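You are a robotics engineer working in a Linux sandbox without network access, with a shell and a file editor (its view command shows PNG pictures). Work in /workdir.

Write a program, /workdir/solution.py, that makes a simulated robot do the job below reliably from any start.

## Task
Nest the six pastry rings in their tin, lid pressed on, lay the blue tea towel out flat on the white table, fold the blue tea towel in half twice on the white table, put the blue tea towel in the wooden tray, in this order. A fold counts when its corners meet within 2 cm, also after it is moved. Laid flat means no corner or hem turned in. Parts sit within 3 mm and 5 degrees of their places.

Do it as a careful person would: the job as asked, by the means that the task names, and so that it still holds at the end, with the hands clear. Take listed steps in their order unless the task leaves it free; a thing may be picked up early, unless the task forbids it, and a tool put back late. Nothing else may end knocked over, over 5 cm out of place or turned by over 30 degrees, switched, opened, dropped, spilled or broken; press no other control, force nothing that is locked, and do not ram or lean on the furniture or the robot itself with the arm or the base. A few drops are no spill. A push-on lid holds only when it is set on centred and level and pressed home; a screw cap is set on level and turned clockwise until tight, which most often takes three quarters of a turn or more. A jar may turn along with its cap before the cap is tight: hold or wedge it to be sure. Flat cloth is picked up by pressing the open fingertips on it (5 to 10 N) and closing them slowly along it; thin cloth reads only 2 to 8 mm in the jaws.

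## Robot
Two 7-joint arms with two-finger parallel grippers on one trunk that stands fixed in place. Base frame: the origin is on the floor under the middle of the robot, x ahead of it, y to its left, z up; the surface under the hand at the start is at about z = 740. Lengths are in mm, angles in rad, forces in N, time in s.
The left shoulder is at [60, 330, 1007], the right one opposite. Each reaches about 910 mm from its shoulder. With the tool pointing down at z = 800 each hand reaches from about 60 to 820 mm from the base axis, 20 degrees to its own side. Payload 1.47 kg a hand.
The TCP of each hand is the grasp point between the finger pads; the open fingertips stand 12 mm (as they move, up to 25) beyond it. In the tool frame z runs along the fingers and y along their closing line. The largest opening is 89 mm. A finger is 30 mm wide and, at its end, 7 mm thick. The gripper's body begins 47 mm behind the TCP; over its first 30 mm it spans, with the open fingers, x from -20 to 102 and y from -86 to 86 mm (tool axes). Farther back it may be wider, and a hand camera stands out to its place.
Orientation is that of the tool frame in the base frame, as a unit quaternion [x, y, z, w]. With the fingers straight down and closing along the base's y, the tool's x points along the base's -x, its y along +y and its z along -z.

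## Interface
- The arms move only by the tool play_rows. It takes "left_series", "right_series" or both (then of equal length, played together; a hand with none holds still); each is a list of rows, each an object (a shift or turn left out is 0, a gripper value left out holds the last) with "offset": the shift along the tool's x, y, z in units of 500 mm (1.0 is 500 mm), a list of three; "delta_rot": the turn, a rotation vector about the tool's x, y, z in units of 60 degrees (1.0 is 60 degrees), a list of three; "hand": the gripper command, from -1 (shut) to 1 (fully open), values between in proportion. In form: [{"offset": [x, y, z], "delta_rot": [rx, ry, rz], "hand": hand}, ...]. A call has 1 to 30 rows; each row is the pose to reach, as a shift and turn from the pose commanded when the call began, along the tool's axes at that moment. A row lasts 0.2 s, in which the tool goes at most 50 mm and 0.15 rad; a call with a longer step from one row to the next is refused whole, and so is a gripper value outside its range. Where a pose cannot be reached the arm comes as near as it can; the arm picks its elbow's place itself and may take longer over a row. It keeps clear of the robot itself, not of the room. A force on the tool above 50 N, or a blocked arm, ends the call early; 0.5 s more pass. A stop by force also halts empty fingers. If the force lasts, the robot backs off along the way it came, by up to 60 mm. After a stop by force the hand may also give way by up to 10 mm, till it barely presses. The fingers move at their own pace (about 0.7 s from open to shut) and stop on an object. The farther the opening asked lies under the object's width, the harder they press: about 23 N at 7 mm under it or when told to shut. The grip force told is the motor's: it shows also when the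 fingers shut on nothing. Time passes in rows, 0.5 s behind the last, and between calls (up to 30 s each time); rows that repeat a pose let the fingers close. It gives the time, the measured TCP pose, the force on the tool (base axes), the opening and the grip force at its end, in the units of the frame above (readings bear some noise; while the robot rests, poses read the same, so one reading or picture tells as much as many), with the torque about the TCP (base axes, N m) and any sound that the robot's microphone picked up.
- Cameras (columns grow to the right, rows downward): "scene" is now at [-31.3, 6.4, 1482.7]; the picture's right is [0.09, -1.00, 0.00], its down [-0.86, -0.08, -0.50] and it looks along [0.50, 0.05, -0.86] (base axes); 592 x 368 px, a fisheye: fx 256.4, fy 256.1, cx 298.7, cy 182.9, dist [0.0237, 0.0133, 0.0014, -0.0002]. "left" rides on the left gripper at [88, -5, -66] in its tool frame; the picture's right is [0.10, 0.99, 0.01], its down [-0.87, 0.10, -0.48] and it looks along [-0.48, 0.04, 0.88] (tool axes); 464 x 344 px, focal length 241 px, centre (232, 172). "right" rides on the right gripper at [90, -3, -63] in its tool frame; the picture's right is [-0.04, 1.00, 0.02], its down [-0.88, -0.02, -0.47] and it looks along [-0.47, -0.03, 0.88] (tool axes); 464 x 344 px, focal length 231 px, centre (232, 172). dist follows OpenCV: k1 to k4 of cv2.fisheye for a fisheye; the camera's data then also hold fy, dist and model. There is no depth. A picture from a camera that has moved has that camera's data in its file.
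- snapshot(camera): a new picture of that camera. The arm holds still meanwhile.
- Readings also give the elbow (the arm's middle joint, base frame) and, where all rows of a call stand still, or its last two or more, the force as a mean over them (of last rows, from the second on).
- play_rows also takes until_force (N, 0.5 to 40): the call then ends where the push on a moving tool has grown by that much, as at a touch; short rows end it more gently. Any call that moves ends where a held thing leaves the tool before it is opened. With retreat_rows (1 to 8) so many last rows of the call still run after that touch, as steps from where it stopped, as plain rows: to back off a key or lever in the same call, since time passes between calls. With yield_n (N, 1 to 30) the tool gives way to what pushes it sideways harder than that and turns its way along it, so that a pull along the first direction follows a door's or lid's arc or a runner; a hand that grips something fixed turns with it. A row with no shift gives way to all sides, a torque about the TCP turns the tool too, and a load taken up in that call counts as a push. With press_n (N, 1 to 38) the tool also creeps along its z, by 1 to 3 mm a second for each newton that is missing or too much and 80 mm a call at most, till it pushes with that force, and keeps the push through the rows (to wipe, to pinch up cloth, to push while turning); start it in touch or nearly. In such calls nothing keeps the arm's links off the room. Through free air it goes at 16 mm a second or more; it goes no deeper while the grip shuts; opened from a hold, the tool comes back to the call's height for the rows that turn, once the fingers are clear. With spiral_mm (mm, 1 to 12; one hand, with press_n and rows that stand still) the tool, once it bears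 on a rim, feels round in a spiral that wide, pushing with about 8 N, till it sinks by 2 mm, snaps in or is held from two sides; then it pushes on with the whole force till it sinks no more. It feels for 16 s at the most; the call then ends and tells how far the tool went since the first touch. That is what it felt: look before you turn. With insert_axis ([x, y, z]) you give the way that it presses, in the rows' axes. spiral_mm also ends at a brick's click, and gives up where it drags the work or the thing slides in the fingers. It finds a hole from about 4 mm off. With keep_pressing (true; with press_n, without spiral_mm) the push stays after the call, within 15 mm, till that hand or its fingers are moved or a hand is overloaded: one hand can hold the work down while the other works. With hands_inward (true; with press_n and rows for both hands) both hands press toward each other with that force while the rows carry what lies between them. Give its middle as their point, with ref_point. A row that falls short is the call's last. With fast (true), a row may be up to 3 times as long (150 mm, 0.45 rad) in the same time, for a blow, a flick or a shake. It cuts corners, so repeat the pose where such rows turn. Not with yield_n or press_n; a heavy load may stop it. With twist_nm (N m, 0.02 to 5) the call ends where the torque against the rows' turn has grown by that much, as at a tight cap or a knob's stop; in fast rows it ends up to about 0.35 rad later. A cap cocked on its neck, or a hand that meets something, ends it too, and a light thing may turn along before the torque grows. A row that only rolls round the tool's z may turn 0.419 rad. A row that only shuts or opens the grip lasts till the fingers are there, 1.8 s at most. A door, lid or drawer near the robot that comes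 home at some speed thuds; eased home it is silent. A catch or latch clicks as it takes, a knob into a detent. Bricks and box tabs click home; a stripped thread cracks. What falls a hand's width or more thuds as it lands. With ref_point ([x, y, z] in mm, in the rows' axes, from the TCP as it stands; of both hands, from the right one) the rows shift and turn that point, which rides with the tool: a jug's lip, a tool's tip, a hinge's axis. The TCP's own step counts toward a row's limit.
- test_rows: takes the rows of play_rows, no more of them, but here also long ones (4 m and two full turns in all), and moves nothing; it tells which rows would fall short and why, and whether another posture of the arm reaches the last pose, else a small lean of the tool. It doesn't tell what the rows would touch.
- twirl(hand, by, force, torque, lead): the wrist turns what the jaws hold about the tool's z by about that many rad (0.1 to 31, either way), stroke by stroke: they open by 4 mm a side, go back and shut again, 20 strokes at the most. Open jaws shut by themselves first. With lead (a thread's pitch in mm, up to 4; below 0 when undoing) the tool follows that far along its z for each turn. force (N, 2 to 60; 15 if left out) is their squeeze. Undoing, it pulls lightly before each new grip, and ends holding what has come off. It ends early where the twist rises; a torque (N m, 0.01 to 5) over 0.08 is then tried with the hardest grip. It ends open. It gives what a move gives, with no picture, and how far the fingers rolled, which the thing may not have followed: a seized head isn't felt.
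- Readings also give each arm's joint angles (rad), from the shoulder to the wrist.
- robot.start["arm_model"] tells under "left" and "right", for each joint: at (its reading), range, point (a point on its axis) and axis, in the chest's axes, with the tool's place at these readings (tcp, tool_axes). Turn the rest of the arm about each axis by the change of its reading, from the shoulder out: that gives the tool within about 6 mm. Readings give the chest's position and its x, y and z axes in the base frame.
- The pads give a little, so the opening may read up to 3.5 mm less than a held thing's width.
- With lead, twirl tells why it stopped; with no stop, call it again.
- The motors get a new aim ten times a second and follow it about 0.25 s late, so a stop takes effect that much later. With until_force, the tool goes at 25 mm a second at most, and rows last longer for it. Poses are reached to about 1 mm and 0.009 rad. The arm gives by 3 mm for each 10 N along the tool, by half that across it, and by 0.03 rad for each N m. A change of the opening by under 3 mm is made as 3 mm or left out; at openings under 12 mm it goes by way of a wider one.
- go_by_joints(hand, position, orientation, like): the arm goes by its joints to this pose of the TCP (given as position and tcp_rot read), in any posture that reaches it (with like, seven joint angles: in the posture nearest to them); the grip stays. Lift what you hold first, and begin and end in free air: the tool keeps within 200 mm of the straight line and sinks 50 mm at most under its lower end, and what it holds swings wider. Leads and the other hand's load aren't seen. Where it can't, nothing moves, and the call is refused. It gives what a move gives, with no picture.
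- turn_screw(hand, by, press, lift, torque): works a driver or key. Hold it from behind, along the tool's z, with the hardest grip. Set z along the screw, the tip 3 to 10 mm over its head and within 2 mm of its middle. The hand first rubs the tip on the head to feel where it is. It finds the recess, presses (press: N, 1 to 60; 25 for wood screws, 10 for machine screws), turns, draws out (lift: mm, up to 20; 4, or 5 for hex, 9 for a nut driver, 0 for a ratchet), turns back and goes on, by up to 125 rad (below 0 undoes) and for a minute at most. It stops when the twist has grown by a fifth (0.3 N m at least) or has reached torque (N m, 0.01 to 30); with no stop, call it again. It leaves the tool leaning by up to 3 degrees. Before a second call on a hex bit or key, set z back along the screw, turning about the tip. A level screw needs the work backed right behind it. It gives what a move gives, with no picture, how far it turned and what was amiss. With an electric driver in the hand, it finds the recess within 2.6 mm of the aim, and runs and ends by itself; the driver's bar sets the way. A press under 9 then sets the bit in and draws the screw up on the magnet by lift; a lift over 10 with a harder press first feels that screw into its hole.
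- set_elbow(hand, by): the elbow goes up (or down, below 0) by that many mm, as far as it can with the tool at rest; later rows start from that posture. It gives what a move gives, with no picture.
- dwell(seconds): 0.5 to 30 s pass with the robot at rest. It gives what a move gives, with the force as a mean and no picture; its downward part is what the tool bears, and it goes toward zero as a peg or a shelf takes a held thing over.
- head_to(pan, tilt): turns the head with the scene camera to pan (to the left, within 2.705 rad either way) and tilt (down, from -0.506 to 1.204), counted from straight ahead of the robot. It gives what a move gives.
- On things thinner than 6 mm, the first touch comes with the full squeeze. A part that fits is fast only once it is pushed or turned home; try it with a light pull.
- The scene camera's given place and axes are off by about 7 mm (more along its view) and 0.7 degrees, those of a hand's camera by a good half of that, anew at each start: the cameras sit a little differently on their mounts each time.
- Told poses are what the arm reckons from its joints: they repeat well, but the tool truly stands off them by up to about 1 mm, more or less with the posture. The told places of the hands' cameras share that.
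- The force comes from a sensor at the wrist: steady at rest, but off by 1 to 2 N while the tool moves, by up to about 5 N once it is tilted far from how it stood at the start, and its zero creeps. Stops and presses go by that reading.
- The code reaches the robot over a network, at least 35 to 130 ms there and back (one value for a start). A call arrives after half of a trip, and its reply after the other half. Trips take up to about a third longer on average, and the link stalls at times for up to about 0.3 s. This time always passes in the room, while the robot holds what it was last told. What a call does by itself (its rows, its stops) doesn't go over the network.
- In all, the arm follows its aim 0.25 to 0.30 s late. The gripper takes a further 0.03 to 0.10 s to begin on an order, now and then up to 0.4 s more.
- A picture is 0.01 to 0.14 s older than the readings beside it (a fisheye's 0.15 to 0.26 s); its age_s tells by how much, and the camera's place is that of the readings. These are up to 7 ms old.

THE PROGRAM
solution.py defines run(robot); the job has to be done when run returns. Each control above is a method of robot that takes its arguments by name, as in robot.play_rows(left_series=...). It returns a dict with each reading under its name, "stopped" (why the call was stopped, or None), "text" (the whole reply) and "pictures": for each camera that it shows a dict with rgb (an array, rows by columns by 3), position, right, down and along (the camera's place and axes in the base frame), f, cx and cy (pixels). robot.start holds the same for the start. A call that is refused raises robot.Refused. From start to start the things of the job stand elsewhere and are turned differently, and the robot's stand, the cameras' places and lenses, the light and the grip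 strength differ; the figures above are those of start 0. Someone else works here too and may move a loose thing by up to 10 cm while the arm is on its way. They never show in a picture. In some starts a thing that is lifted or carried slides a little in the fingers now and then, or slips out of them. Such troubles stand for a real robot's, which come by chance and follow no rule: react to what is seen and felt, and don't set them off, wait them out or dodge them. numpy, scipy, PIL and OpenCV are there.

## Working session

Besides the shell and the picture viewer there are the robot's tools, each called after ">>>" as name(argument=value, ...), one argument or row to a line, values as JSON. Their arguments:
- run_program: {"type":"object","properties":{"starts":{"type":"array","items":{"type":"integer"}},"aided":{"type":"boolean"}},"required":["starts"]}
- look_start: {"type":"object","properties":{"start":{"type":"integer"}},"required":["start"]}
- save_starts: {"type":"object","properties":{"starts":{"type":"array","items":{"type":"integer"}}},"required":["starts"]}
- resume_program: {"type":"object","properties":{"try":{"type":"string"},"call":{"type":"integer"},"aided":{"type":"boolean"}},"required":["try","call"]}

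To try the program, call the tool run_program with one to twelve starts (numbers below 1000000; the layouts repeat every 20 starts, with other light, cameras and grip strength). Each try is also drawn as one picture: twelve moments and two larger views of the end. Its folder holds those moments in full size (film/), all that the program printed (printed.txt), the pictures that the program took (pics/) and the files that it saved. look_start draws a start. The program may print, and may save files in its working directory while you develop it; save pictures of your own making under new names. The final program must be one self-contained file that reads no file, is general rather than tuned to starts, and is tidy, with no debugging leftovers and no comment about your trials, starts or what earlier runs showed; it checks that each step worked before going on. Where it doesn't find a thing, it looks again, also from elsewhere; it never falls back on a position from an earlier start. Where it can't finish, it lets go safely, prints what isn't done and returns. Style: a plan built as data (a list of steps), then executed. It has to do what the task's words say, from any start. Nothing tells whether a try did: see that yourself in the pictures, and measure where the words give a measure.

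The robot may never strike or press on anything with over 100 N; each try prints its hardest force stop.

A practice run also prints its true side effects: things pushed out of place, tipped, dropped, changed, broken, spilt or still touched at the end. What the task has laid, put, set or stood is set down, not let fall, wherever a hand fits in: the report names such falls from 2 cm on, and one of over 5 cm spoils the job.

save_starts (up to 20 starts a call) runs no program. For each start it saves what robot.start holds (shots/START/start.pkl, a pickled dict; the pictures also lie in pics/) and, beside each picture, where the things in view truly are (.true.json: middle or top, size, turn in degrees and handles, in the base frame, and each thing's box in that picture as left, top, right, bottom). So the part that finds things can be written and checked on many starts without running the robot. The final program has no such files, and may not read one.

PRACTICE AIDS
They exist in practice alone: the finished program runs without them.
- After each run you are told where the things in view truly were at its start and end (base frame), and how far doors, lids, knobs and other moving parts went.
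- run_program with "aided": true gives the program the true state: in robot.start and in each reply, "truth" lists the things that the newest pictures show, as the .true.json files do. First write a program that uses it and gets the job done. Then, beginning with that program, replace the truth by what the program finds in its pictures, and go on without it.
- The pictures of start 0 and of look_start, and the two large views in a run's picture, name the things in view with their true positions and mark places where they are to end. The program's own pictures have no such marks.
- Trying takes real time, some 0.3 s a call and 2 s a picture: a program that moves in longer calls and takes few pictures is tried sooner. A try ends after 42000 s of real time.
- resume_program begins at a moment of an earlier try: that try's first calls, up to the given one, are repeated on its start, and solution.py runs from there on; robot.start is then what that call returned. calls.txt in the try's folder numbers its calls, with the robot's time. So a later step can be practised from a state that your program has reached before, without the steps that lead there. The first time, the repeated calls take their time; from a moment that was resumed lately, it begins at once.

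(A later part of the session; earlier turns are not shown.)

```bash
cd /workdir && wc src/*.py && cat src/70_hands.py src/72_towel.py
```

```text
   58   280  1733 src/00_head.py
   80   257  2325 src/10_geometry.py
   90   475  4305 src/20_view.py
   67   365  3095 src/25_mount.py
  167  1089  8608 src/30_circles.py
   64   359  2912 src/32_scene.py
  163   991  7793 src/34_cloth.py
   58   357  2649 src/35_arms.py
  142   708  6867 src/40_rig.py
  134   740  6807 src/50_bench.py
  256  1461 13274 src/60_tin.py
  156  1091  8736 src/70_hands.py
  472  2828 25955 src/72_towel.py
   60   245  2191 src/90_plan.py
 1967 11246 97250 total
# ---------------------------------------------------------------- handling the towel

HANG_DEPTH = 180.0
HANG = 485.0  # fingertips this far over the table hold the towel clear of it by a short edge
ELBOW_ROOM = 27.0  # what the fingers need around a corner
OVERHANG = 24.0  # how far the folded towel's loose ends are slid over the table's edge
SLIDE_SPAN = 270.0
CLASP_TILT = 0.75
EDGE_ROOM = 211.0  # a hand fits between the trunk and a table's edge that is this far ahead
FOLD_SKEW = 4.0  # of the flat towel's diagonals: it gives the outer layer its longer way round the second fold
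ONE_PLEAT = 3.1  # shut jaws that read more than this hold several layers
EMPTY = 0.7  # shut jaws that read less than this hold no cloth
# By the number of folds: the depth and height from which the towel is looked at, its length along the lane and its width.
SHAPES = ((270, 260, TOWEL_LENGTH, TOWEL_WIDTH), (190, 170, TOWEL_LENGTH / 2, TOWEL_WIDTH),
          (160, 150, TOWEL_WIDTH / 2, TOWEL_LENGTH / 2))


def together(*stations):
    """Each hand's waypoints, from stations that give a pose for each hand."""
    return {hand: [station[hand] for station in stations] for hand in stations[0]}


class Hands:
    """Pinches, carries and lets go of cloth."""

    def __init__(self, bench):
        self.bench, self.rig = bench, bench.rig
        self.holding = set()

    def spot(self, hand, xy, height, yaw=None, lean=(0.0, 0.0)):
        yaw = within_wrist(hand, xy, self.rig.aim[hand][3] if yaw is None else yaw)
        bend = 1 if self.rig.now[f"{hand}_joint angles"][5] > -0.15 else -1
        return reaching(hand, xy, self.bench.z + height, yaw, lean, bend)

    def tips(self, hand):
        return self.rig.position(hand) + fingertip(0) * self.rig.axes(hand)[:, 2]

    def across(self, hand, tip, turned=1.0):
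        """The yaw at which the jaws close along a tip's middle line, nearest to so many right angles of outward turn."""
        yaws = yaw_choices(hand, tip.place, bearing(tip.inward) + np.pi / 2)
        return min(yaws, key=lambda yaw: abs(yaw - SIDE[hand] * turned * np.pi / 2))

    def span(self):
        return distance(self.tips("left"), self.tips("right"))

    def resting(self, hand, xy, yaw, opening, lean=(0.0, 0.0)):
        """The pose in which the lowest corner of the open fingertips is just over the table."""
        tool = self.spot(hand, xy, 0, yaw, lean)
        dip = np.abs(tool_axes(tool)[2, :2]) @ [FINGER_WIDTH / 2, opening / 2]
        return tips_at(xy, self.bench.z + 3.5 + dip, yaw, tool[4:], opening)

    def pinch(self, shapes, opening):
        """Press the open fingertips on the cloth and close them; shapes give each hand's pose by opening."""
        rig = self.rig
        openings = np.r_[[opening] * 4, np.linspace(opening, 0, int(opening / 5.5) + 1)[1:], 0, 0]
        paths = {hand: [shape(width) for width in openings] for hand, shape in shapes.items()}
        self.carry({hand: [shifted(path[0], z=70), path[0]] for hand, path in paths.items()}, step=25, opening=opening)
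        if not rig.move(paths, opening=openings, press_n=7):
            rig.grip(shapes, 0)
        if any(rig.opening(hand) > 18 for hand in shapes):
            rig.grip(shapes, opening)
            raise Stuck("the fingers closed on something other than the towel")
        self.holding |= set(shapes)
        self.carry({hand: shifted(path[-1], z=22) for hand, path in paths.items()})

    def scoop(self, tips, turned, opening, rise=0.0):
        """Pinch at tips: the inner finger pins the cloth, and the outer one sweeps the tip up to it."""
        def shape(hand, width):
            tip, tilt = tips[hand], min(np.arcsin(min(rise / (width + FINGER_THICKNESS), 1.0)), 0.36)
            middle = tip.place + (opening - 6 - np.cos(tilt) * width / 2) * tip.inward
            tool = self.resting(hand, middle, self.across(hand, tip, turned), opening, tilt * tip.inward)
            return shifted(tool, z=np.sin(tilt) * (width - opening) / 2)

        self.pinch({hand: partial(shape, hand) for hand in tips}, opening)

    def gather(self, grips, opening, floor=0.0):
        """Pinch up a pleat between both fingers; grips give each hand's place and yaw."""
        tools = {hand: shifted(self.resting(hand, *grip, opening), z=floor) for hand, grip in grips.items()}
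        self.pinch({hand: lambda _, tool=tool: tool for hand, tool in tools.items()}, opening)

    def clasp(self, hand, corner, side):
        """Take all layers by their faces at the overhanging left (1) or right (-1) corner; gives where the finger went in."""
        table, tilt = self.bench.table, CLASP_TILT
        inward, yaw = -side * table.axes[1], table.yaw + SIDE[hand] * np.pi
        places = {gap: table.place((-FINGER_WIDTH / 2 - gap, table.local(corner)[1])) for gap in range(3, 14, 2)}
        leans = [self.spot(hand, places[3] + ahead * inward, 38, yaw, tilt * inward)[4:] for ahead in (20, 65)]
        back = min(0, *np.dot(leans, table.axes[0])) * table.axes[0]

        def jaws(ahead, height, width=OPEN):
            middle = place + (ahead + np.cos(tilt) * width / 2) * inward - min(height, 0) * back
            return tips_at(middle, self.bench.z + height + np.sin(tilt) * width / 2, yaw, tilt * inward + back, width)

        for gap, place in places.items():
            low = gap - 40 + 25 * np.linalg.norm(back)
            self.carry({hand: [jaws(-15, 30), jaws(-15, 8)]}, step=20, opening=OPEN)
            past = self.rig.go(hand, jaws(-15, low), step=5, until_force=5)
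            if past or not self.rig.now["stopped"]:
                break
        if not past:
            raise Stuck("the finger did not get past the table's edge")
        self.carry({hand: [jaws(18, low), jaws(24, -12), jaws(29, -2), jaws(36, 6)]}, step=7)
        widths = np.linspace(OPEN, 0, 9)[1:]
        self.holding.add(hand)
        self.carry({hand: [jaws(36, 6, width) for width in widths]}, opening=widths)
        return place

    def carry(self, goals, step=30.0, **options):
        if not self.rig.move(goals, step=step, **options):
            raise Stuck(self.rig.now["stopped"] or "an arm did not get to its place")
        if any(self.rig.opening(hand) < EMPTY for hand in self.holding):
            raise Stuck("the towel is not in the grip")
        self.rig.raise_elbows(goals)

    def stretch(self, limit):
        """Draw the hands this far apart, or till the cloth between them is just taut; gives their distance."""
        rig = self.rig
        apart = unit((self.tips("left") - self.tips("right"))[:2])
        slack = (rig.force("right") - rig.force("left"))[:2] @ apart
        for _ in range(6):
            way = max(limit - self.span(), 2.0) / 2 * apart
            if rig.move({hand: shifted(rig.aim[hand], SIDE[hand] * way) for hand in HANDS}, step=3, until_force=1.3):
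                break
            if (rig.force("right") - rig.force("left"))[:2] @ apart - slack > 1.0:
                self.carry({hand: shifted(rig.aim[hand], -3.5 * SIDE[hand] * apart) for hand in HANDS})
                break
        return self.span()

    def press(self, tips, floor=0.0, pull=0.0, turned=1.0):
        """Stroke outward over tips with the shut fingers, press on them and draw them outward by `pull`."""
        def pads(inset, height=0.0):
            return {hand: shifted(self.resting(hand, tip.place + inset * tip.inward, self.across(hand, tip, turned), 0),
                                  z=floor + height) for hand, tip in tips.items()}

        self.carry(together(pads(48, 55), pads(48, 20)), step=25, opening=0)
        self.carry(together(pads(48, 6), pads(48, 6), pads(16, 6), pads(16, 3), pads(16, 0.5)), step=10)
        self.rig.move(together(*[pads(16)] * 7, *[pads(16 - pull)] * 3, pads(16 - pull / 2)), step=3, press_n=6)
        self.carry(pads(16 - pull / 2, 60))

    def slide(self, start, goal, ahead, hands=HANDS):
        """Press lightly on the towel, this far ahead of a frame's origin, and slide it to another frame."""
        across, turned, opening = (SLIDE_SPAN / 2, 1, 40) if len(hands) == 2 else (0, 2, 80)

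        def pressing(frame, height=2.0):
            return {hand: shifted(self.resting(hand, frame.place((ahead, across * SIDE[hand])),
                                               frame.yaw + SIDE[hand] * turned * np.pi / 2, opening), z=height)
                    for hand in hands}

        self.carry(together(pressing(start, 60), pressing(start, 5)), opening=opening)
        self.rig.move(together(*[pressing(start)] * 6, pressing(goal), pressing(goal)), step=10, press_n=4.5)
        self.rig.shift(hands, z=60)

    def release(self, hands, opening):
        self.rig.grip(hands, opening)
        self.holding -= set(hands)


class TowelWork:
    """Spreads the towel in the lane between the tin and the tray, folds it and puts it away."""

    def __init__(self, bench):
        self.bench, self.rig, self.hands = bench, bench.rig, Hands(bench)
        self.tried = []  # the tips at which the towel, as it lies, did not come up
        self.tray_home = None  # where the tray belongs, while it is elsewhere

    @cached_property
    def lane(self):
        """The frame of the free lane: from the front edge, along its middle."""
        bench = self.bench
        left = bench.table.local(bench.tin.centre)[1] - LID_RADIUS
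        right = bench.table.local(bench.tray.place(rectangle(TRAY_SIZE)))[:, 1].max()
        return Frame(bench.table.place((0, max((left + right) / 2, left - TOWEL_WIDTH / 2 - 55))), bench.table.yaw)

    def abreast(self, depth, height, span, turns=(1, 1), lean=0.0, swing=0.0, tilts=(0.0, 0.0), across=0.0):
        """Both hands side by side over the lane.

        turns: each wrist's outward turn, in right angles. lean: the fingers point ahead by this much.
        swing: the pair is turned about its middle. tilts: each hand's fingers point inward by this much.
        """
        line = Frame(self.lane.place((depth, across)), self.lane.yaw + swing)
        return {hand: self.hands.spot(hand, line.place((0, SIDE[hand] * span / 2)), height,
                                      line.yaw + SIDE[hand] * turned * np.pi / 2, (lean, -SIDE[hand] * inward) @ line.axes)
                for hand, turned, inward in zip(HANDS, turns, tilts)}

    # Looking

    def border(self, views, centre=None, half=380.0, cell=1.5, height=3.0):
        grid = Grid.around(self.lane.place((250, 0)) if centre is None else centre, half, cell)
        return outline(towel_mask(views, grid, self.bench.z + height, self.bench.table), grid)

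    def look_down(self, hand, xy, height, yaw):
        """A picture of a place from a hand that stands this high."""
        self.hands.carry({hand: self.hands.spot(hand, xy + (45 - 0.3 * height) * heading(yaw), height, yaw)},
                         step=45, hold=1, opening=OPEN)
        return self.rig.look(hand)

    def survey(self, depth, height, across=0.0):
        """Pictures from both hands over the lane."""
        self.hands.carry(self.abreast(depth, height, 250, tilts=(0.35, 0.35), across=across), step=45, hold=1, opening=OPEN)
        self.rig.relax(HANDS)
        return [self.rig.look(hand) for hand in HANDS]

    def sheet(self, folds, slack=14.0):
        """The towel's outline in the lane, which has to be that of so many folds, and the pictures that show it."""
        depth, height, length, width = SHAPES[folds]
        views = self.survey(depth, height)
        across = self.lane.local(self.border(views))[:, 1].mean()
        if abs(across) > 50:
            views = self.survey(depth, height, across)
        sheet = fit_sheet(self.border(views), self.lane.yaw)
        for near, far in ((0, 1), (3, 2)):
            side = sheet.corners[near] - sheet.corners[far]
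            if folds and self.lane.local(sheet.corners[near])[0] < 5 and np.linalg.norm(side) > length - OVERHANG - 24:
                sheet.corners[near] = sheet.corners[far] + (length - 2) * unit(side)
        if not sheet.measures(length, width, slack) or self.bench.off_tray(sheet.corners).min() < 0:
            raise Stuck("the towel does not lie " + ("squarely folded" if folds else "flat"))
        return sheet, views

    # Finding a short edge

    def room(self, xy):
        """How far a place lies from the tin, the tray and the drop in front of the table."""
        bench = self.bench
        return min(distance(xy, bench.tin.centre) - LID_RADIUS, bench.off_tray(xy), bench.table.local(xy)[0] + 15)

    def take_tip(self, hand, tip, turned):
        """Look at a tip from close by and pinch it; if it stays down, reach lower with the outer finger."""
        for rise in (0.0, 3.5):
            view = self.look_down(hand, tip.place, 125, self.hands.across(hand, tip, turned))
            border = self.border([view], tip.place, 130, 1.0)
            outward = border @ -tip.inward - 3 * np.maximum(np.linalg.norm(border - tip.place, axis=1) - 30, 0)
            close = tip_at(border, int(outward.argmax()))
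            if distance(close.place, tip.place) > 55 or self.room(close.place) < ELBOW_ROOM - 7:
                raise Stuck("the towel's tip was no longer in its place")
            with suppress(Stuck):
                return self.hands.scoop({hand: close}, turned, 52, rise)
            self.hands.release([hand], 52)
        raise Stuck("the towel's tip did not come up")

    def take_any_tip(self, middle):
        """Pinch a tip, if possible an open corner of one layer, or else the towel's middle; gives the hand."""
        bench = self.bench
        bench.park("left")
        views = [self.look_down("right", middle + (0, 10), 360, -np.pi / 2)]
        border = self.border(views, middle)

        def strain(tip, hand):
            return max(distance(tip.place, SHOULDER[hand]) - FULL_REACH, 0) - 0.02 * SIDE[hand] * self.lane.local(tip.place)[1]

        def merit(choice):
            tip = choice[0]
            misses = sum(distance(tip.place, place) < 40 for place in self.tried)
            return (1000 * corner_likeness(views, tip, bench.z + 3) - 0.4 * self.lane.local(tip.place)[0]
                    - strain(*choice) - 400 * misses)

        choices = [(tip, min(HANDS, key=partial(strain, tip))) for tip in find_tips(border) if self.room(tip.place) > ELBOW_ROOM]
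        if not choices:
            self.hands.gather({"right": (border.mean(axis=0), -np.pi / 2)}, 60, floor=TRAY_FLOOR + 5)
            return "right"
        for spare in range(min(len(choices), 3))[::-1]:
< truncated lines 276-376 >
...h(self):
        top, plane = at(self.lane.place((HANG_DEPTH, 0)), self.bench.z + HANG), Grid((-220, 90), (220, 240), 3.0)
        dye = ndimage.uniform_filter(hanging_dye(self.rig.look("scene"), top, self.lane.axes[1], plane), 5)
        mask = largest_patch(ndimage.grey_closing(dye, 7) > max(0.15, 0.3 * np.percentile(dye, 99)))
        return mask.sum(axis=0).mean() * plane.cell

    def untwist(self, keeper):
        """Turn the hand whose corner was not seen till the towel hangs wide; gives the hands' span and turns."""
        self.hands.carry(self.abreast(HANG_DEPTH, 220, 250, [0.5 if hand == keeper else 1 for hand in HANDS]))
        widths, span = {}, 265
        for turned in (0.7, 3):
            turns = tuple(turned if hand == keeper else 1.2 for hand in HANDS)
            span = self.hang(span - 30, 265, turns)
            if span < 225:
                raise Stuck("the hands do not have the towel by its corners")
            widths[span, turns] = self.hanging_width()
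            if widths[span, turns] > TOWEL_WIDTH - 32:
                break
        span, turns = max(widths, key=widths.get)
        self.hands.carry(self.abreast(HANG_DEPTH, HANG, span, turns))
        return span, turns

    def take_corners(self, depth, end):
        """Pinch both corners of the towel's far (1) or near (-1) end, sliding it clear first; False unless they lie open."""
        for needed in (ELBOW_ROOM, ELBOW_ROOM, ELBOW_ROOM - 5):
            border = self.border(self.survey(depth, 200))
            tips = {hand: farthest_tip(border, (end, SIDE[hand]) @ self.lane.axes) for hand in HANDS}
            left, right = (tips[hand].place for hand in HANDS)
            if abs(distance(left, right) - TOWEL_WIDTH + 12) > 24 or not all(tip.square for tip in tips.values()):
                break
            if min(self.room(left), self.room(right)) > needed:
                self.hands.scoop(tips, 1, 44)
                return True
            start = Frame((left + right) / 2, bearing(left - right) - np.pi / 2)
            if min(self.room(start.place((-40 * end, side * SLIDE_SPAN / 2))) for side in (1, -1)) < 20:
                break
            aside = np.clip(-self.lane.local(start.origin)[1], -40, 40)
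            self.hands.slide(start, Frame(start.place((30, aside)), self.lane.yaw), -40 * end)
        return False

    def open_out(self, middle):
        """Get hold of a short edge and trail the other one flat over the table."""
        span, turns = self.untwist(self.take_short_edge(middle))
        self.hands.carry(together(*[self.abreast(depth, height, span, turns) for depth, height in
                                    ((490, 475), (240, 360), (-30, 200), (130, 120), (130, 30))]))
        self.hands.release(HANDS, 50)
        self.hands.carry(self.abreast(130, 140, span, turns), step=45)

    # Laying out, folding and putting away

    def lay_flat(self):
        """Take the towel up by two open corners and draw it flat over the table's front edge."""
        hands = self.hands
        self.bench.park(*HANDS)
        border = self.border([self.rig.look("scene")], half=600, cell=3.0)
        nearly_flat = cv2.contourArea(border.astype(np.float32)) > 0.8 * TOWEL_LENGTH * TOWEL_WIDTH
        if not (nearly_flat and self.take_corners(120, -1)):
            self.open_out(border.mean(axis=0))
            if not self.take_corners(220, 1):
                raise Stuck("the towel's far corners do not lie open")
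        span = self.hang(265, 300, (1, 1))
        hands.carry(together(*[self.abreast(depth, height, span, (turned, turned), lean) for depth, height, turned, lean in (
            (-45, HANG, 1, 0), (-45, 420, 1, 0), (60, 370, 1, 0), (240, 180, 1, 0), (410, 50, 1.3, 0), (480, 16, 1.5, 0.4))]))
        hands.release(HANDS, 30)
        self.rig.shift(HANDS, z=35, opening=60)

    def draw_back(self):
        """Draw the flat towel back by its near end, which unrolls the tips that were pinched."""
        start = self.sheet(0, 30)[0].frame
        self.hands.slide(start, Frame(start.place((-24, 0)), start.yaw), 38 - TOWEL_LENGTH / 2)

    def square_up(self):
        """Press the corners flat by pairs, and draw out the shorter diagonal till the towel lies square."""
        for round_ in range(3):
            sheet, _ = self.sheet(0, 16)
            skew = distance(*sheet.corners[::2]) - distance(*sheet.corners[1::2]) - FOLD_SKEW
            short, long = ({"left": sheet.tip(index + 2), "right": sheet.tip(index)} for index in (int(skew > 0), int(skew <= 0)))
            if not round_:
                self.hands.press(long)
            elif abs(skew) < 5:
                return
            self.hands.press(short, pull=min(2 + 0.45 * abs(skew), 10))

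    def spread(self):
        self.lay_flat()
        self.draw_back()
        self.square_up()

    def check_flat(self):
        if self.sheet(0)[0].blunt[1:3].max() > 13:
            raise Stuck("a corner of the towel is turned in")

    def fold(self):
        """Lift the towel by the middles of its long edges and draw both halves over the front edge together."""
        hands, lane = self.hands, self.lane
        sheet, views = self.sheet(0)
        left, right = edge_middles(views, sheet.corners, self.bench.z + 3)
        crease = Frame((left + right) / 2, (2 * sheet.frame.yaw + bearing(left - right) - np.pi / 2) / 3)
        span, drop = distance(left, right) - 32, TOWEL_LENGTH / 2
        hands.gather({hand: (crease.place((ahead, SIDE[hand] * span / 2)), crease.yaw + SIDE[hand] * np.pi / 2)
                      for hand, ahead in zip(HANDS, (-1.5, 3))}, 46)
        held, end = partial(self.abreast, span=span - 3), drop - 14
        hands.carry({hand: shifted(self.rig.aim[hand], -2 * SIDE[hand] * crease.axes[1], drop - 20) for hand in HANDS})
        hands.carry(together(held(lane.local(crease.origin)[0], drop + 25), held(-45, drop + 25), held(-45, drop - 50),
                             held(40, drop - 75), held(115, 120), held(end - 55, 55, lean=-0.2),
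                             held(end - 28, 25, lean=-0.5), held(end, 12, lean=-0.5)), step=25)
        hands.release(HANDS, 26)
        hands.carry(together(held(end + 22, 52, lean=-0.5), held(end, 130)))

    def slide_to_edge(self, folds, across=-10):
        """Slide the folded towel till its loose ends overhang the table; gives its corners."""
        lane, length = self.lane, SHAPES[folds][2]
        for _ in range(4):
            sheet, _ = self.sheet(folds, 20)
            if np.abs(lane.local(sheet.corners[[0, 3]])[:, 0] + OVERHANG).max() < 9:
                return sheet.corners
            goal = Frame(lane.place((length / 2 - OVERHANG - 3, across)), lane.yaw)
            if folds == 1:
                self.hands.slide(sheet.frame, goal, -35)
            else:
                self.bench.park("left")
                self.hands.slide(sheet.frame, goal, -15, ["right"])
        raise Stuck("the towel did not slide to the table's edge")

    def lying_end(self):
        """The frame of the end that lies on the table below the hands: its origin is the right corner."""
        lane = self.lane
        border = self.border([self.rig.look(hand) for hand in HANDS], lane.place((100, 0)), 220, 1.0)
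        depth, across = lane.local(border).T
        end = (depth < depth.min() + 50) & (np.abs(across) < 70)
        if end.sum() < 50:
            raise Stuck("the towel's end did not come to lie on the table")
        slope, offset = np.polyfit(across[end], depth[end], 1)
        edge = Frame(lane.place((offset, 0)), lane.yaw - slope)
        ahead, aside = edge.local(border).T
        side = (np.abs(ahead - 35) < 20) & (aside < 0)
        if not side.any():
            raise Stuck("the towel's end does not lie open")
        return Frame(edge.place((0, np.median(aside[side]))), edge.yaw)

    def fold_again(self):
        """Lift the folded towel by one side, trail the other side onto the table and lay the first back on it."""
        hands, lane = self.hands, self.lane
        corners = self.slide_to_edge(1)
        crease, loose = corners[2:]
        edge, width = Frame(loose, bearing(crease - loose)), distance(crease, loose)
        swings = np.linspace(-np.pi / 2, 0, 6)
        hands.carry(together(*[self.abreast(130, 150, 290, (2.5, 1), swing=swing) for swing in swings[[2, 0]]]), step=45)
        hands.carry({"left": hands.spot("left", crease, 100), "right": hands.spot("right", loose, 100)})
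        beside = hands.clasp("right", loose, 1)
        hands.carry({"right": hands.spot("right", beside - 48 * lane.axes[1], 20, lean=-0.35 * lane.axes[1])})
        hands.scoop({"left": Tip(crease, unit((-1, -1) @ edge.axes), np.pi / 2)}, 1.5, 46, 1.5)
        grips = {"left": np.array([27, width - 31]), "right": np.array([36, edge.local(beside)[0] - 3])}
        held = partial(self.abreast, span=grips["left"][1] - grips["right"][1] - 3, turns=(3, 1), tilts=(0.25, 0))
        hands.carry(together(held(130, 200, swing=swings[0]), *[held(130, 335, swing=swing) for swing in swings]), step=25)
        hands.carry(together(held(-45, 335), held(-45, 250), held(40, 225), held(325, 125)), step=25)
        end = self.lying_end()

        def over(ahead, height, lean, turns=(2.5, 1)):
            return {hand: hands.spot(hand, end.place(grips[hand] + (ahead + 3, 2.5)), height, end.yaw + SIDE[hand] * turned * np.pi / 2,
                                     slant @ end.axes) for hand, turned, slant in zip(HANDS, turns, ((lean / 4, -0.25), (lean, 0)))}

        hands.carry(over(100, 110, 0, (3, 1)), step=15, hold=1)
        end = self.lying_end()
        hands.carry(together(over(60, 85, 0.3), over(20, 50, 0.5)), step=15)
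        self.rig.move(over(0, 20, 0.5), step=5, hold=1, until_force=10)
        hands.release(HANDS, 30)
        hands.carry(over(-25, 50, 0.5), opening=70)
        hands.carry(over(20, 130, 0))
        hands.press({"right": Tip(end.origin, unit((1, 1) @ end.axes), np.pi / 2)}, floor=5)

    def slide_tray(self, *route):
        """Take the tray by the wall that faces the lane and slide it through these frames."""
        bench, hands, rig = self.bench, self.hands, self.rig

        def at_wall(tray, height=16):
            return hands.spot("right", tray.place((-30, (TRAY_SIZE[1] - TRAY_WALL) / 2 - 3)), height, tray.yaw - np.pi)

        bench.travel({"right": at_wall(bench.tray, 40)}, opening=46)
        if not rig.go("right", at_wall(bench.tray), step=5, until_force=5):
            raise Stuck("the fingers did not get over the tray's wall")
        rig.grip(["right"], 0)
        if rig.opening("right") > EMPTY:
            rig.go("right", *map(at_wall, route), step=20, hold=1)
        rig.grip(["right"], 30)
        rig.shift(["right"], z=60)
        bench.look_at_tray(route[-1])
        if distance(bench.tray.origin, route[-1].origin) > 25:
            raise Stuck("the tray did not slide along")
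        bench.tray = route[-1]

    def tray_route(self):
        """The tray's way from beside the lane, behind the towel, till it lies across the lane."""
        stations = [*np.linspace((350, -320, 0), (350, -130, np.pi / 2), 7), (295, -10, np.pi / 2)]
        return [Frame(self.lane.place((depth, across)), self.lane.yaw + turned) for depth, across, turned in stations]

    def put_away(self):
        """Draw the tray up, take the folded towel by both of its open corners and trail it in."""
        bench, hands, lane = self.bench, self.hands, self.lane
        aside = max(range(0, 131, 10), key=lambda by: min(bench.table.place((0, by - TOWEL_LENGTH / 4))[0], EDGE_ROOM))
        corners = self.slide_to_edge(2, lane.local(bench.table.origin)[1] + aside)
        bench.find_tray()
        self.tray_home = self.tray_home or bench.tray
        self.slide_tray(*self.tray_route())

        start = lane.local(corners[[0, 3]].mean(axis=0))
        goal = lane.local(bench.tray.place((0, TOWEL_WIDTH / 4 - 9)))

        def held(edge, ahead, height, span, tilt=0.5):
            return self.abreast(edge[0] + 5 + ahead, height, span, (2, 2), tilts=(tilt, tilt), across=edge[1])

        for height in (200, 100):
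            hands.carry(held(start, 0.3 * height, height, 220, CLASP_TILT), step=45)
        for hand, corner in zip(HANDS, corners[[3, 0]]):
            hands.clasp(hand, corner, SIDE[hand])
            self.rig.shift([hand], -14 * SIDE[hand] * lane.axes[1], 4)
        span, rise = hands.span(), ((20, 45), (72, 100), (150, 150), (175, 170), (175, 220))
        hands.carry(together(*[held(start, *stage, span) for stage in rise]), step=20)
        hands.carry(together(*[held(goal, *stage, span) for stage in rise[::-1]]), step=20)
        hands.carry(held(goal, 0, 22, span + 4), step=10, hold=1)
        hands.release(HANDS, 30)
        hands.carry(held(goal, 0, 56, 200), opening=70)
        hands.carry(held(goal, 20, 110, 260))
        hands.press({hand: Tip(lane.place(goal + (0, SIDE[hand] * TOWEL_LENGTH / 4)), unit((1, -SIDE[hand]) @ lane.axes), np.pi / 2)
                     for hand in HANDS}, floor=TRAY_FLOOR + 5, turned=2.5)

    def check_put_away(self):
        bench = self.bench
        view = bench.find_tray()
        sheet = fit_sheet(self.border([view], bench.tray.origin, 260, height=TRAY_FLOOR + 5), bench.tray.yaw)
        if not sheet.measures(TOWEL_LENGTH / 2, TOWEL_WIDTH / 2, 24) or bench.off_tray(sheet.corners).max() > 10:
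            raise Stuck("the towel does not lie folded in the tray")

    def return_tray(self):
        if self.tray_home:
            self.bench.find_tray()
            route = [self.tray_home, *self.tray_route()]
            reached = np.argmin([distance(frame.origin, self.bench.tray.origin) for frame in route[1:]])
            self.slide_tray(*route[reached::-1])
            self.tray_home = None

    def check_tray_home(self):
        if self.tray_home:
            raise Stuck("the tray is not back in its place")
        self.check_put_away()

    def let_go(self):
        """Bring what the hands still hold of the towel down in the lane, put the tray back and clear the hands."""
        hands, rig = self.hands, self.rig

        def bring(depth, height):
            way = self.lane.place((depth, 0)) - np.mean([hands.tips(hand)[:2] for hand in hands.holding], axis=0)
            rig.move({hand: hands.spot(hand, hands.tips(hand)[:2] + way, height) for hand in hands.holding}, step=30)

        with suppress(Stuck):
            self.bench.park(*set(HANDS) - hands.holding)
        if any(hands.tips(hand)[2] > self.bench.z + 60 for hand in hands.holding):
            bring(150, 430)
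            for hand in [hand for hand in hands.holding if rig.opening(hand) < EMPTY]:
                hands.release([hand], OPEN)
                self.bench.park(hand)
            if hands.holding:
                bring(380, 65 if len(hands.holding) == 2 else 35)
        if hands.holding:
            hands.release(list(hands.holding), 50)
        self.return_tray()
        self.bench.park(*HANDS)
```

```bash
cd /workdir && cat src/90_plan.py && python3 dev/rl.py reach runs/110_start144 | head -40
```

```text
# ---------------------------------------------------------------- the plan


@dataclass
class Step:
    """A step of the job. Its functions raise Stuck where they fail.

    check: looks whether the step's result holds; the steps without one test theirs as they go.
    """
    name: str
    work: Callable
    let_go: Callable
    tries: int
    check: Optional[Callable] = None


def make_plan(bench):
    tin, towel, park = TinWork(bench), TowelWork(bench), partial(bench.park, *HANDS)
    return [
        Step("look over the table", bench.explore, park, 3),
        *[Step(f"nest the {name} ring", partial(tin.nest, radius), tin.let_go, 7)
          for name, radius in zip(RING_NAMES, RING_RADII)],
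        Step("press the lid on", tin.close, tin.let_go, 7),
        Step("lay the towel out flat", towel.spread, towel.let_go, 10, towel.check_flat),
        Step("fold the towel in half", towel.fold, towel.let_go, 5, partial(towel.sheet, 1)),
        Step("fold the towel in half again", towel.fold_again, towel.let_go, 5, partial(towel.sheet, 2)),
        Step("put the towel in the tray", towel.put_away, towel.let_go, 4, towel.check_put_away),
        Step("slide the tray back to its place", towel.return_tray, park, 4, towel.check_tray_home),
        Step("clear the hands", park, park, 2),
    ]


def succeeds(step, action):
    try:
        if action:
            action()
    except Stuck as trouble:
        print(f"{step.name}: {trouble}")
        return False
    return True


def run(robot):
    """Work through the plan; after a failure, go on behind the last step whose result holds."""
    plan, done = make_plan(Bench(robot)), 0
    while done < len(plan):
        step = plan[done]
        done += 1
        if succeeds(step, step.work) and succeeds(step, step.check):
            continue
        succeeds(step, step.let_go)
        step.tries -= 1
        if not step.check:
            done -= 1
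        while done and not succeeds(plan[done - 1], plan[done - 1].check):
            done -= 1
        if step.tries <= 0 and step in plan[done:]:
            print("Not done:", "; ".join(step.name for step in plan[done:-1]))
            return
    print("Done.")
110_144 scoop #219 play 15 l[555,-149,768] f[0,0,7] o39.1 !left row 6:  the robot's body; short by 1.0 mm and 0.0 rad elbow[257.9, 137.8, 1118.7] 
110_144 an #331 play 9 r[325,169,817] f[0,0,0] o88.8 !right row 7: the arm is stretched; short by 4.0 mm and 0.052 rad elbow[168.8, -53.9, 1029.0] 
110_144 an #353 play 9 r[322,171,815] f[0,0,0] o88.8 !right row 7: the arm is stretched; short by 4.0 mm and 0.052 rad elbow[169.0, -53.9, 1033.0] 
110_144 an #375 play 9 r[322,171,814] f[-1,1,-1] o88.8 !right row 7: the arm is stretched; short by 4.0 mm and 0.052 rad elbow[165.0, -52.0, 1017.9] 
110_144 an #400 play 9 r[322,169,816] f[0,0,0] o88.8 !right row 7: the arm is stretched; short by 4.0 mm and 0.052 rad elbow[167.0, -53.0, 1024.1] 
110_144 an #422 play 9 r[322,170,815] f[0,0,-1] o88.8 !right row 7: the arm is stretched; short by 4.0 mm and 0.052 rad elbow[166.9, -53.0, 1027.9] 
```

```bash
cd /workdir && grep -n "for spare in range" src/72_towel.py && sed -n 108,225p src/72_towel.py
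```

```text
103:        for spare in range(min(len(choices), 3))[::-1]:
            if self.rig.opening(hand) < ONE_PLEAT or not spare:
                return hand
            self.rig.shift([hand], z=-12)
            self.hands.release([hand], 52)
            self.rig.shift([hand], z=70)

    def take_lowest_corner(self, hand):
        """Draw the lowest corner of the hanging towel out over the table and pinch it; gives how far it hung."""
        hands, lane, holder, side = self.hands, self.lane, OTHER[hand], SIDE[hand]

        def held(across, height):
            return hands.spot(holder, lane.place((140, side * across)), height, lane.yaw - 0.4 * side)

        aside, yaw = lane.place((140, side * 310)), lane.yaw + side * 1.5 * np.pi
        hands.carry({holder: [hands.spot(holder, hands.tips(holder), 130), held(60, 600)],
                     hand: [hands.spot(hand, lane.place((200, side * 350)), 240),
                            hands.spot(hand, aside, 240, yaw, 0.55 * heading(yaw))]})
        self.tried.clear()
        hands.release([hand], OPEN)
        plane = Grid((-160, 200), (160, 550), 2.0)
        squares = blue_squares(hanging_dye(self.rig.look(hand), hands.tips(holder), lane.axes[0], plane), plane)
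        length = plane.xy[squares, 1].max(initial=280) + 12
        hands.carry({holder: [held(140, length + 40), held(0, length - 40), held(-230, length - 215)]}, step=25)
        view = self.look_down(hand, lane.place((140, side * 90)), 250, yaw)
        tip = farthest_tip(self.border([view], lane.place((140, side * 60)), 250), side * lane.axes[1])
        if side * lane.local(tip.place)[1] < -30 or self.room(tip.place) < ELBOW_ROOM:
            raise Stuck("the towel's lowest corner did not come to lie in the open")
        self.take_tip(hand, tip, 2)
        return length

    def open_tips(self, view):
        """The tips that lie free in front of the hands."""
        return [tip for tip in find_tips(self.border([view]))
                if self.lane.local(tip.place)[0] < 260 and self.room(tip.place) > ELBOW_ROOM]

    def lay_loose_corners(self, length):
        """Spread the hands and trail the towel's loose corners onto the table behind them.

        The hand next to the uppermost corner keeps its hold and is given; the other one lets go.
        """
        hands, lane = self.hands, self.lane

        def ridge(depth, height, span):
            return {hand: hands.spot(hand, lane.place((depth, SIDE[hand] * span / 2 - 15)), height) for hand in HANDS}

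        hands.carry(ridge(90, 350, hands.span()))
        span = hands.stretch(min(length - 15, 480))
        hands.carry(together(ridge(20, 350, span), ridge(100, 270, span), ridge(350, 125, span)), step=25)
        tips = [lane.local(tip.place) for tip in self.open_tips(self.rig.look("scene"))]
        keeper = HANDS[int(min(tips, key=tuple)[1] < -15)] if tips else min(HANDS, key=self.rig.opening)
        self.lay_down(OTHER[keeper])
        return keeper

    def lay_down(self, hand):
        """Lay one hand's part of the towel down at the back, and raise the hand."""
        hands, place = self.hands, self.lane.place((330, 145 * SIDE[hand] - 15))
        hands.carry({hand: hands.spot(hand, place, 40)})
        hands.release([hand], 50)
        hands.carry({hand: hands.spot(hand, place, 180)}, step=45)

    def take_next_corner(self, hand):
        """Pinch the loose corner that shares a short edge with the other hand's; False if it does not show."""
        lane, held = self.lane, self.hands.tips(OTHER[hand])
        view = self.look_down(hand, lane.place((160, -40 * SIDE[hand])), 250, lane.yaw + SIDE[hand] * np.pi)

        def misfit(tip):
            return abs(distance(at(tip.place, self.bench.z), held) - TOWEL_WIDTH + 70) + 50 * abs(tip.angle - np.pi / 2)

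        tips = [tip for tip in self.open_tips(view) if misfit(tip) < 75]
        if tips:
            self.take_tip(hand, min(tips, key=misfit), 1)
        else:
            self.bench.park(hand)
        return bool(tips)

    def take_short_edge(self, middle):
        """Pass the towel from hand to hand till they have the corners of a short edge; gives the hand that had its first."""
        keeper = self.take_any_tip(middle)
        for _ in range(7):
            length = self.take_lowest_corner(OTHER[keeper])
            if length > TOWEL_LENGTH - 20:
                keeper = self.lay_loose_corners(length)
                if not self.take_next_corner(OTHER[keeper]):
                    continue
                if self.rig.opening(keeper) < ONE_PLEAT:
                    return keeper
            keeper = OTHER[keeper]
            self.hands.carry({keeper: self.hands.spot(keeper, self.lane.place((160, 70 * SIDE[keeper])), 110)})
            self.lay_down(OTHER[keeper])
        raise Stuck("no short edge of the towel was found")

    def hang(self, span, limit, turns):
        """Raise the towel by two corners and draw them apart; gives the span at which to carry it."""
        self.hands.carry(self.abreast(HANG_DEPTH, HANG, span, turns))
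        return self.hands.stretch(limit)

    def hanging_width(self):
        top, plane = at(self.lane.place((HANG_DEPTH, 0)), self.bench.z + HANG), Grid((-220, 90), (220, 240), 3.0)
        dye = ndimage.uniform_filter(hanging_dye(self.rig.look("scene"), top, self.lane.axes[1], plane), 5)
        mask = largest_patch(ndimage.grey_closing(dye, 7) > max(0.15, 0.3 * np.percentile(dye, 99)))
        return mask.sum(axis=0).mean() * plane.cell

    def untwist(self, keeper):
        """Turn the hand whose corner was not seen till the towel hangs wide; gives the hands' span and turns."""
        self.hands.carry(self.abreast(HANG_DEPTH, 220, 250, [0.5 if hand == keeper else 1 for hand in HANDS]))
        widths, span = {}, 265
        for turned in (0.7, 3):
            turns = tuple(turned if hand == keeper else 1.2 for hand in HANDS)
            span = self.hang(span - 30, 265, turns)
            if span < 225:
                raise Stuck("the hands do not have the towel by its corners")
            widths[span, turns] = self.hanging_width()
            if widths[span, turns] > TOWEL_WIDTH - 32:
                break
        span, turns = max(widths, key=widths.get)
        self.hands.carry(self.abreast(HANG_DEPTH, HANG, span, turns))
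        return span, turns
```

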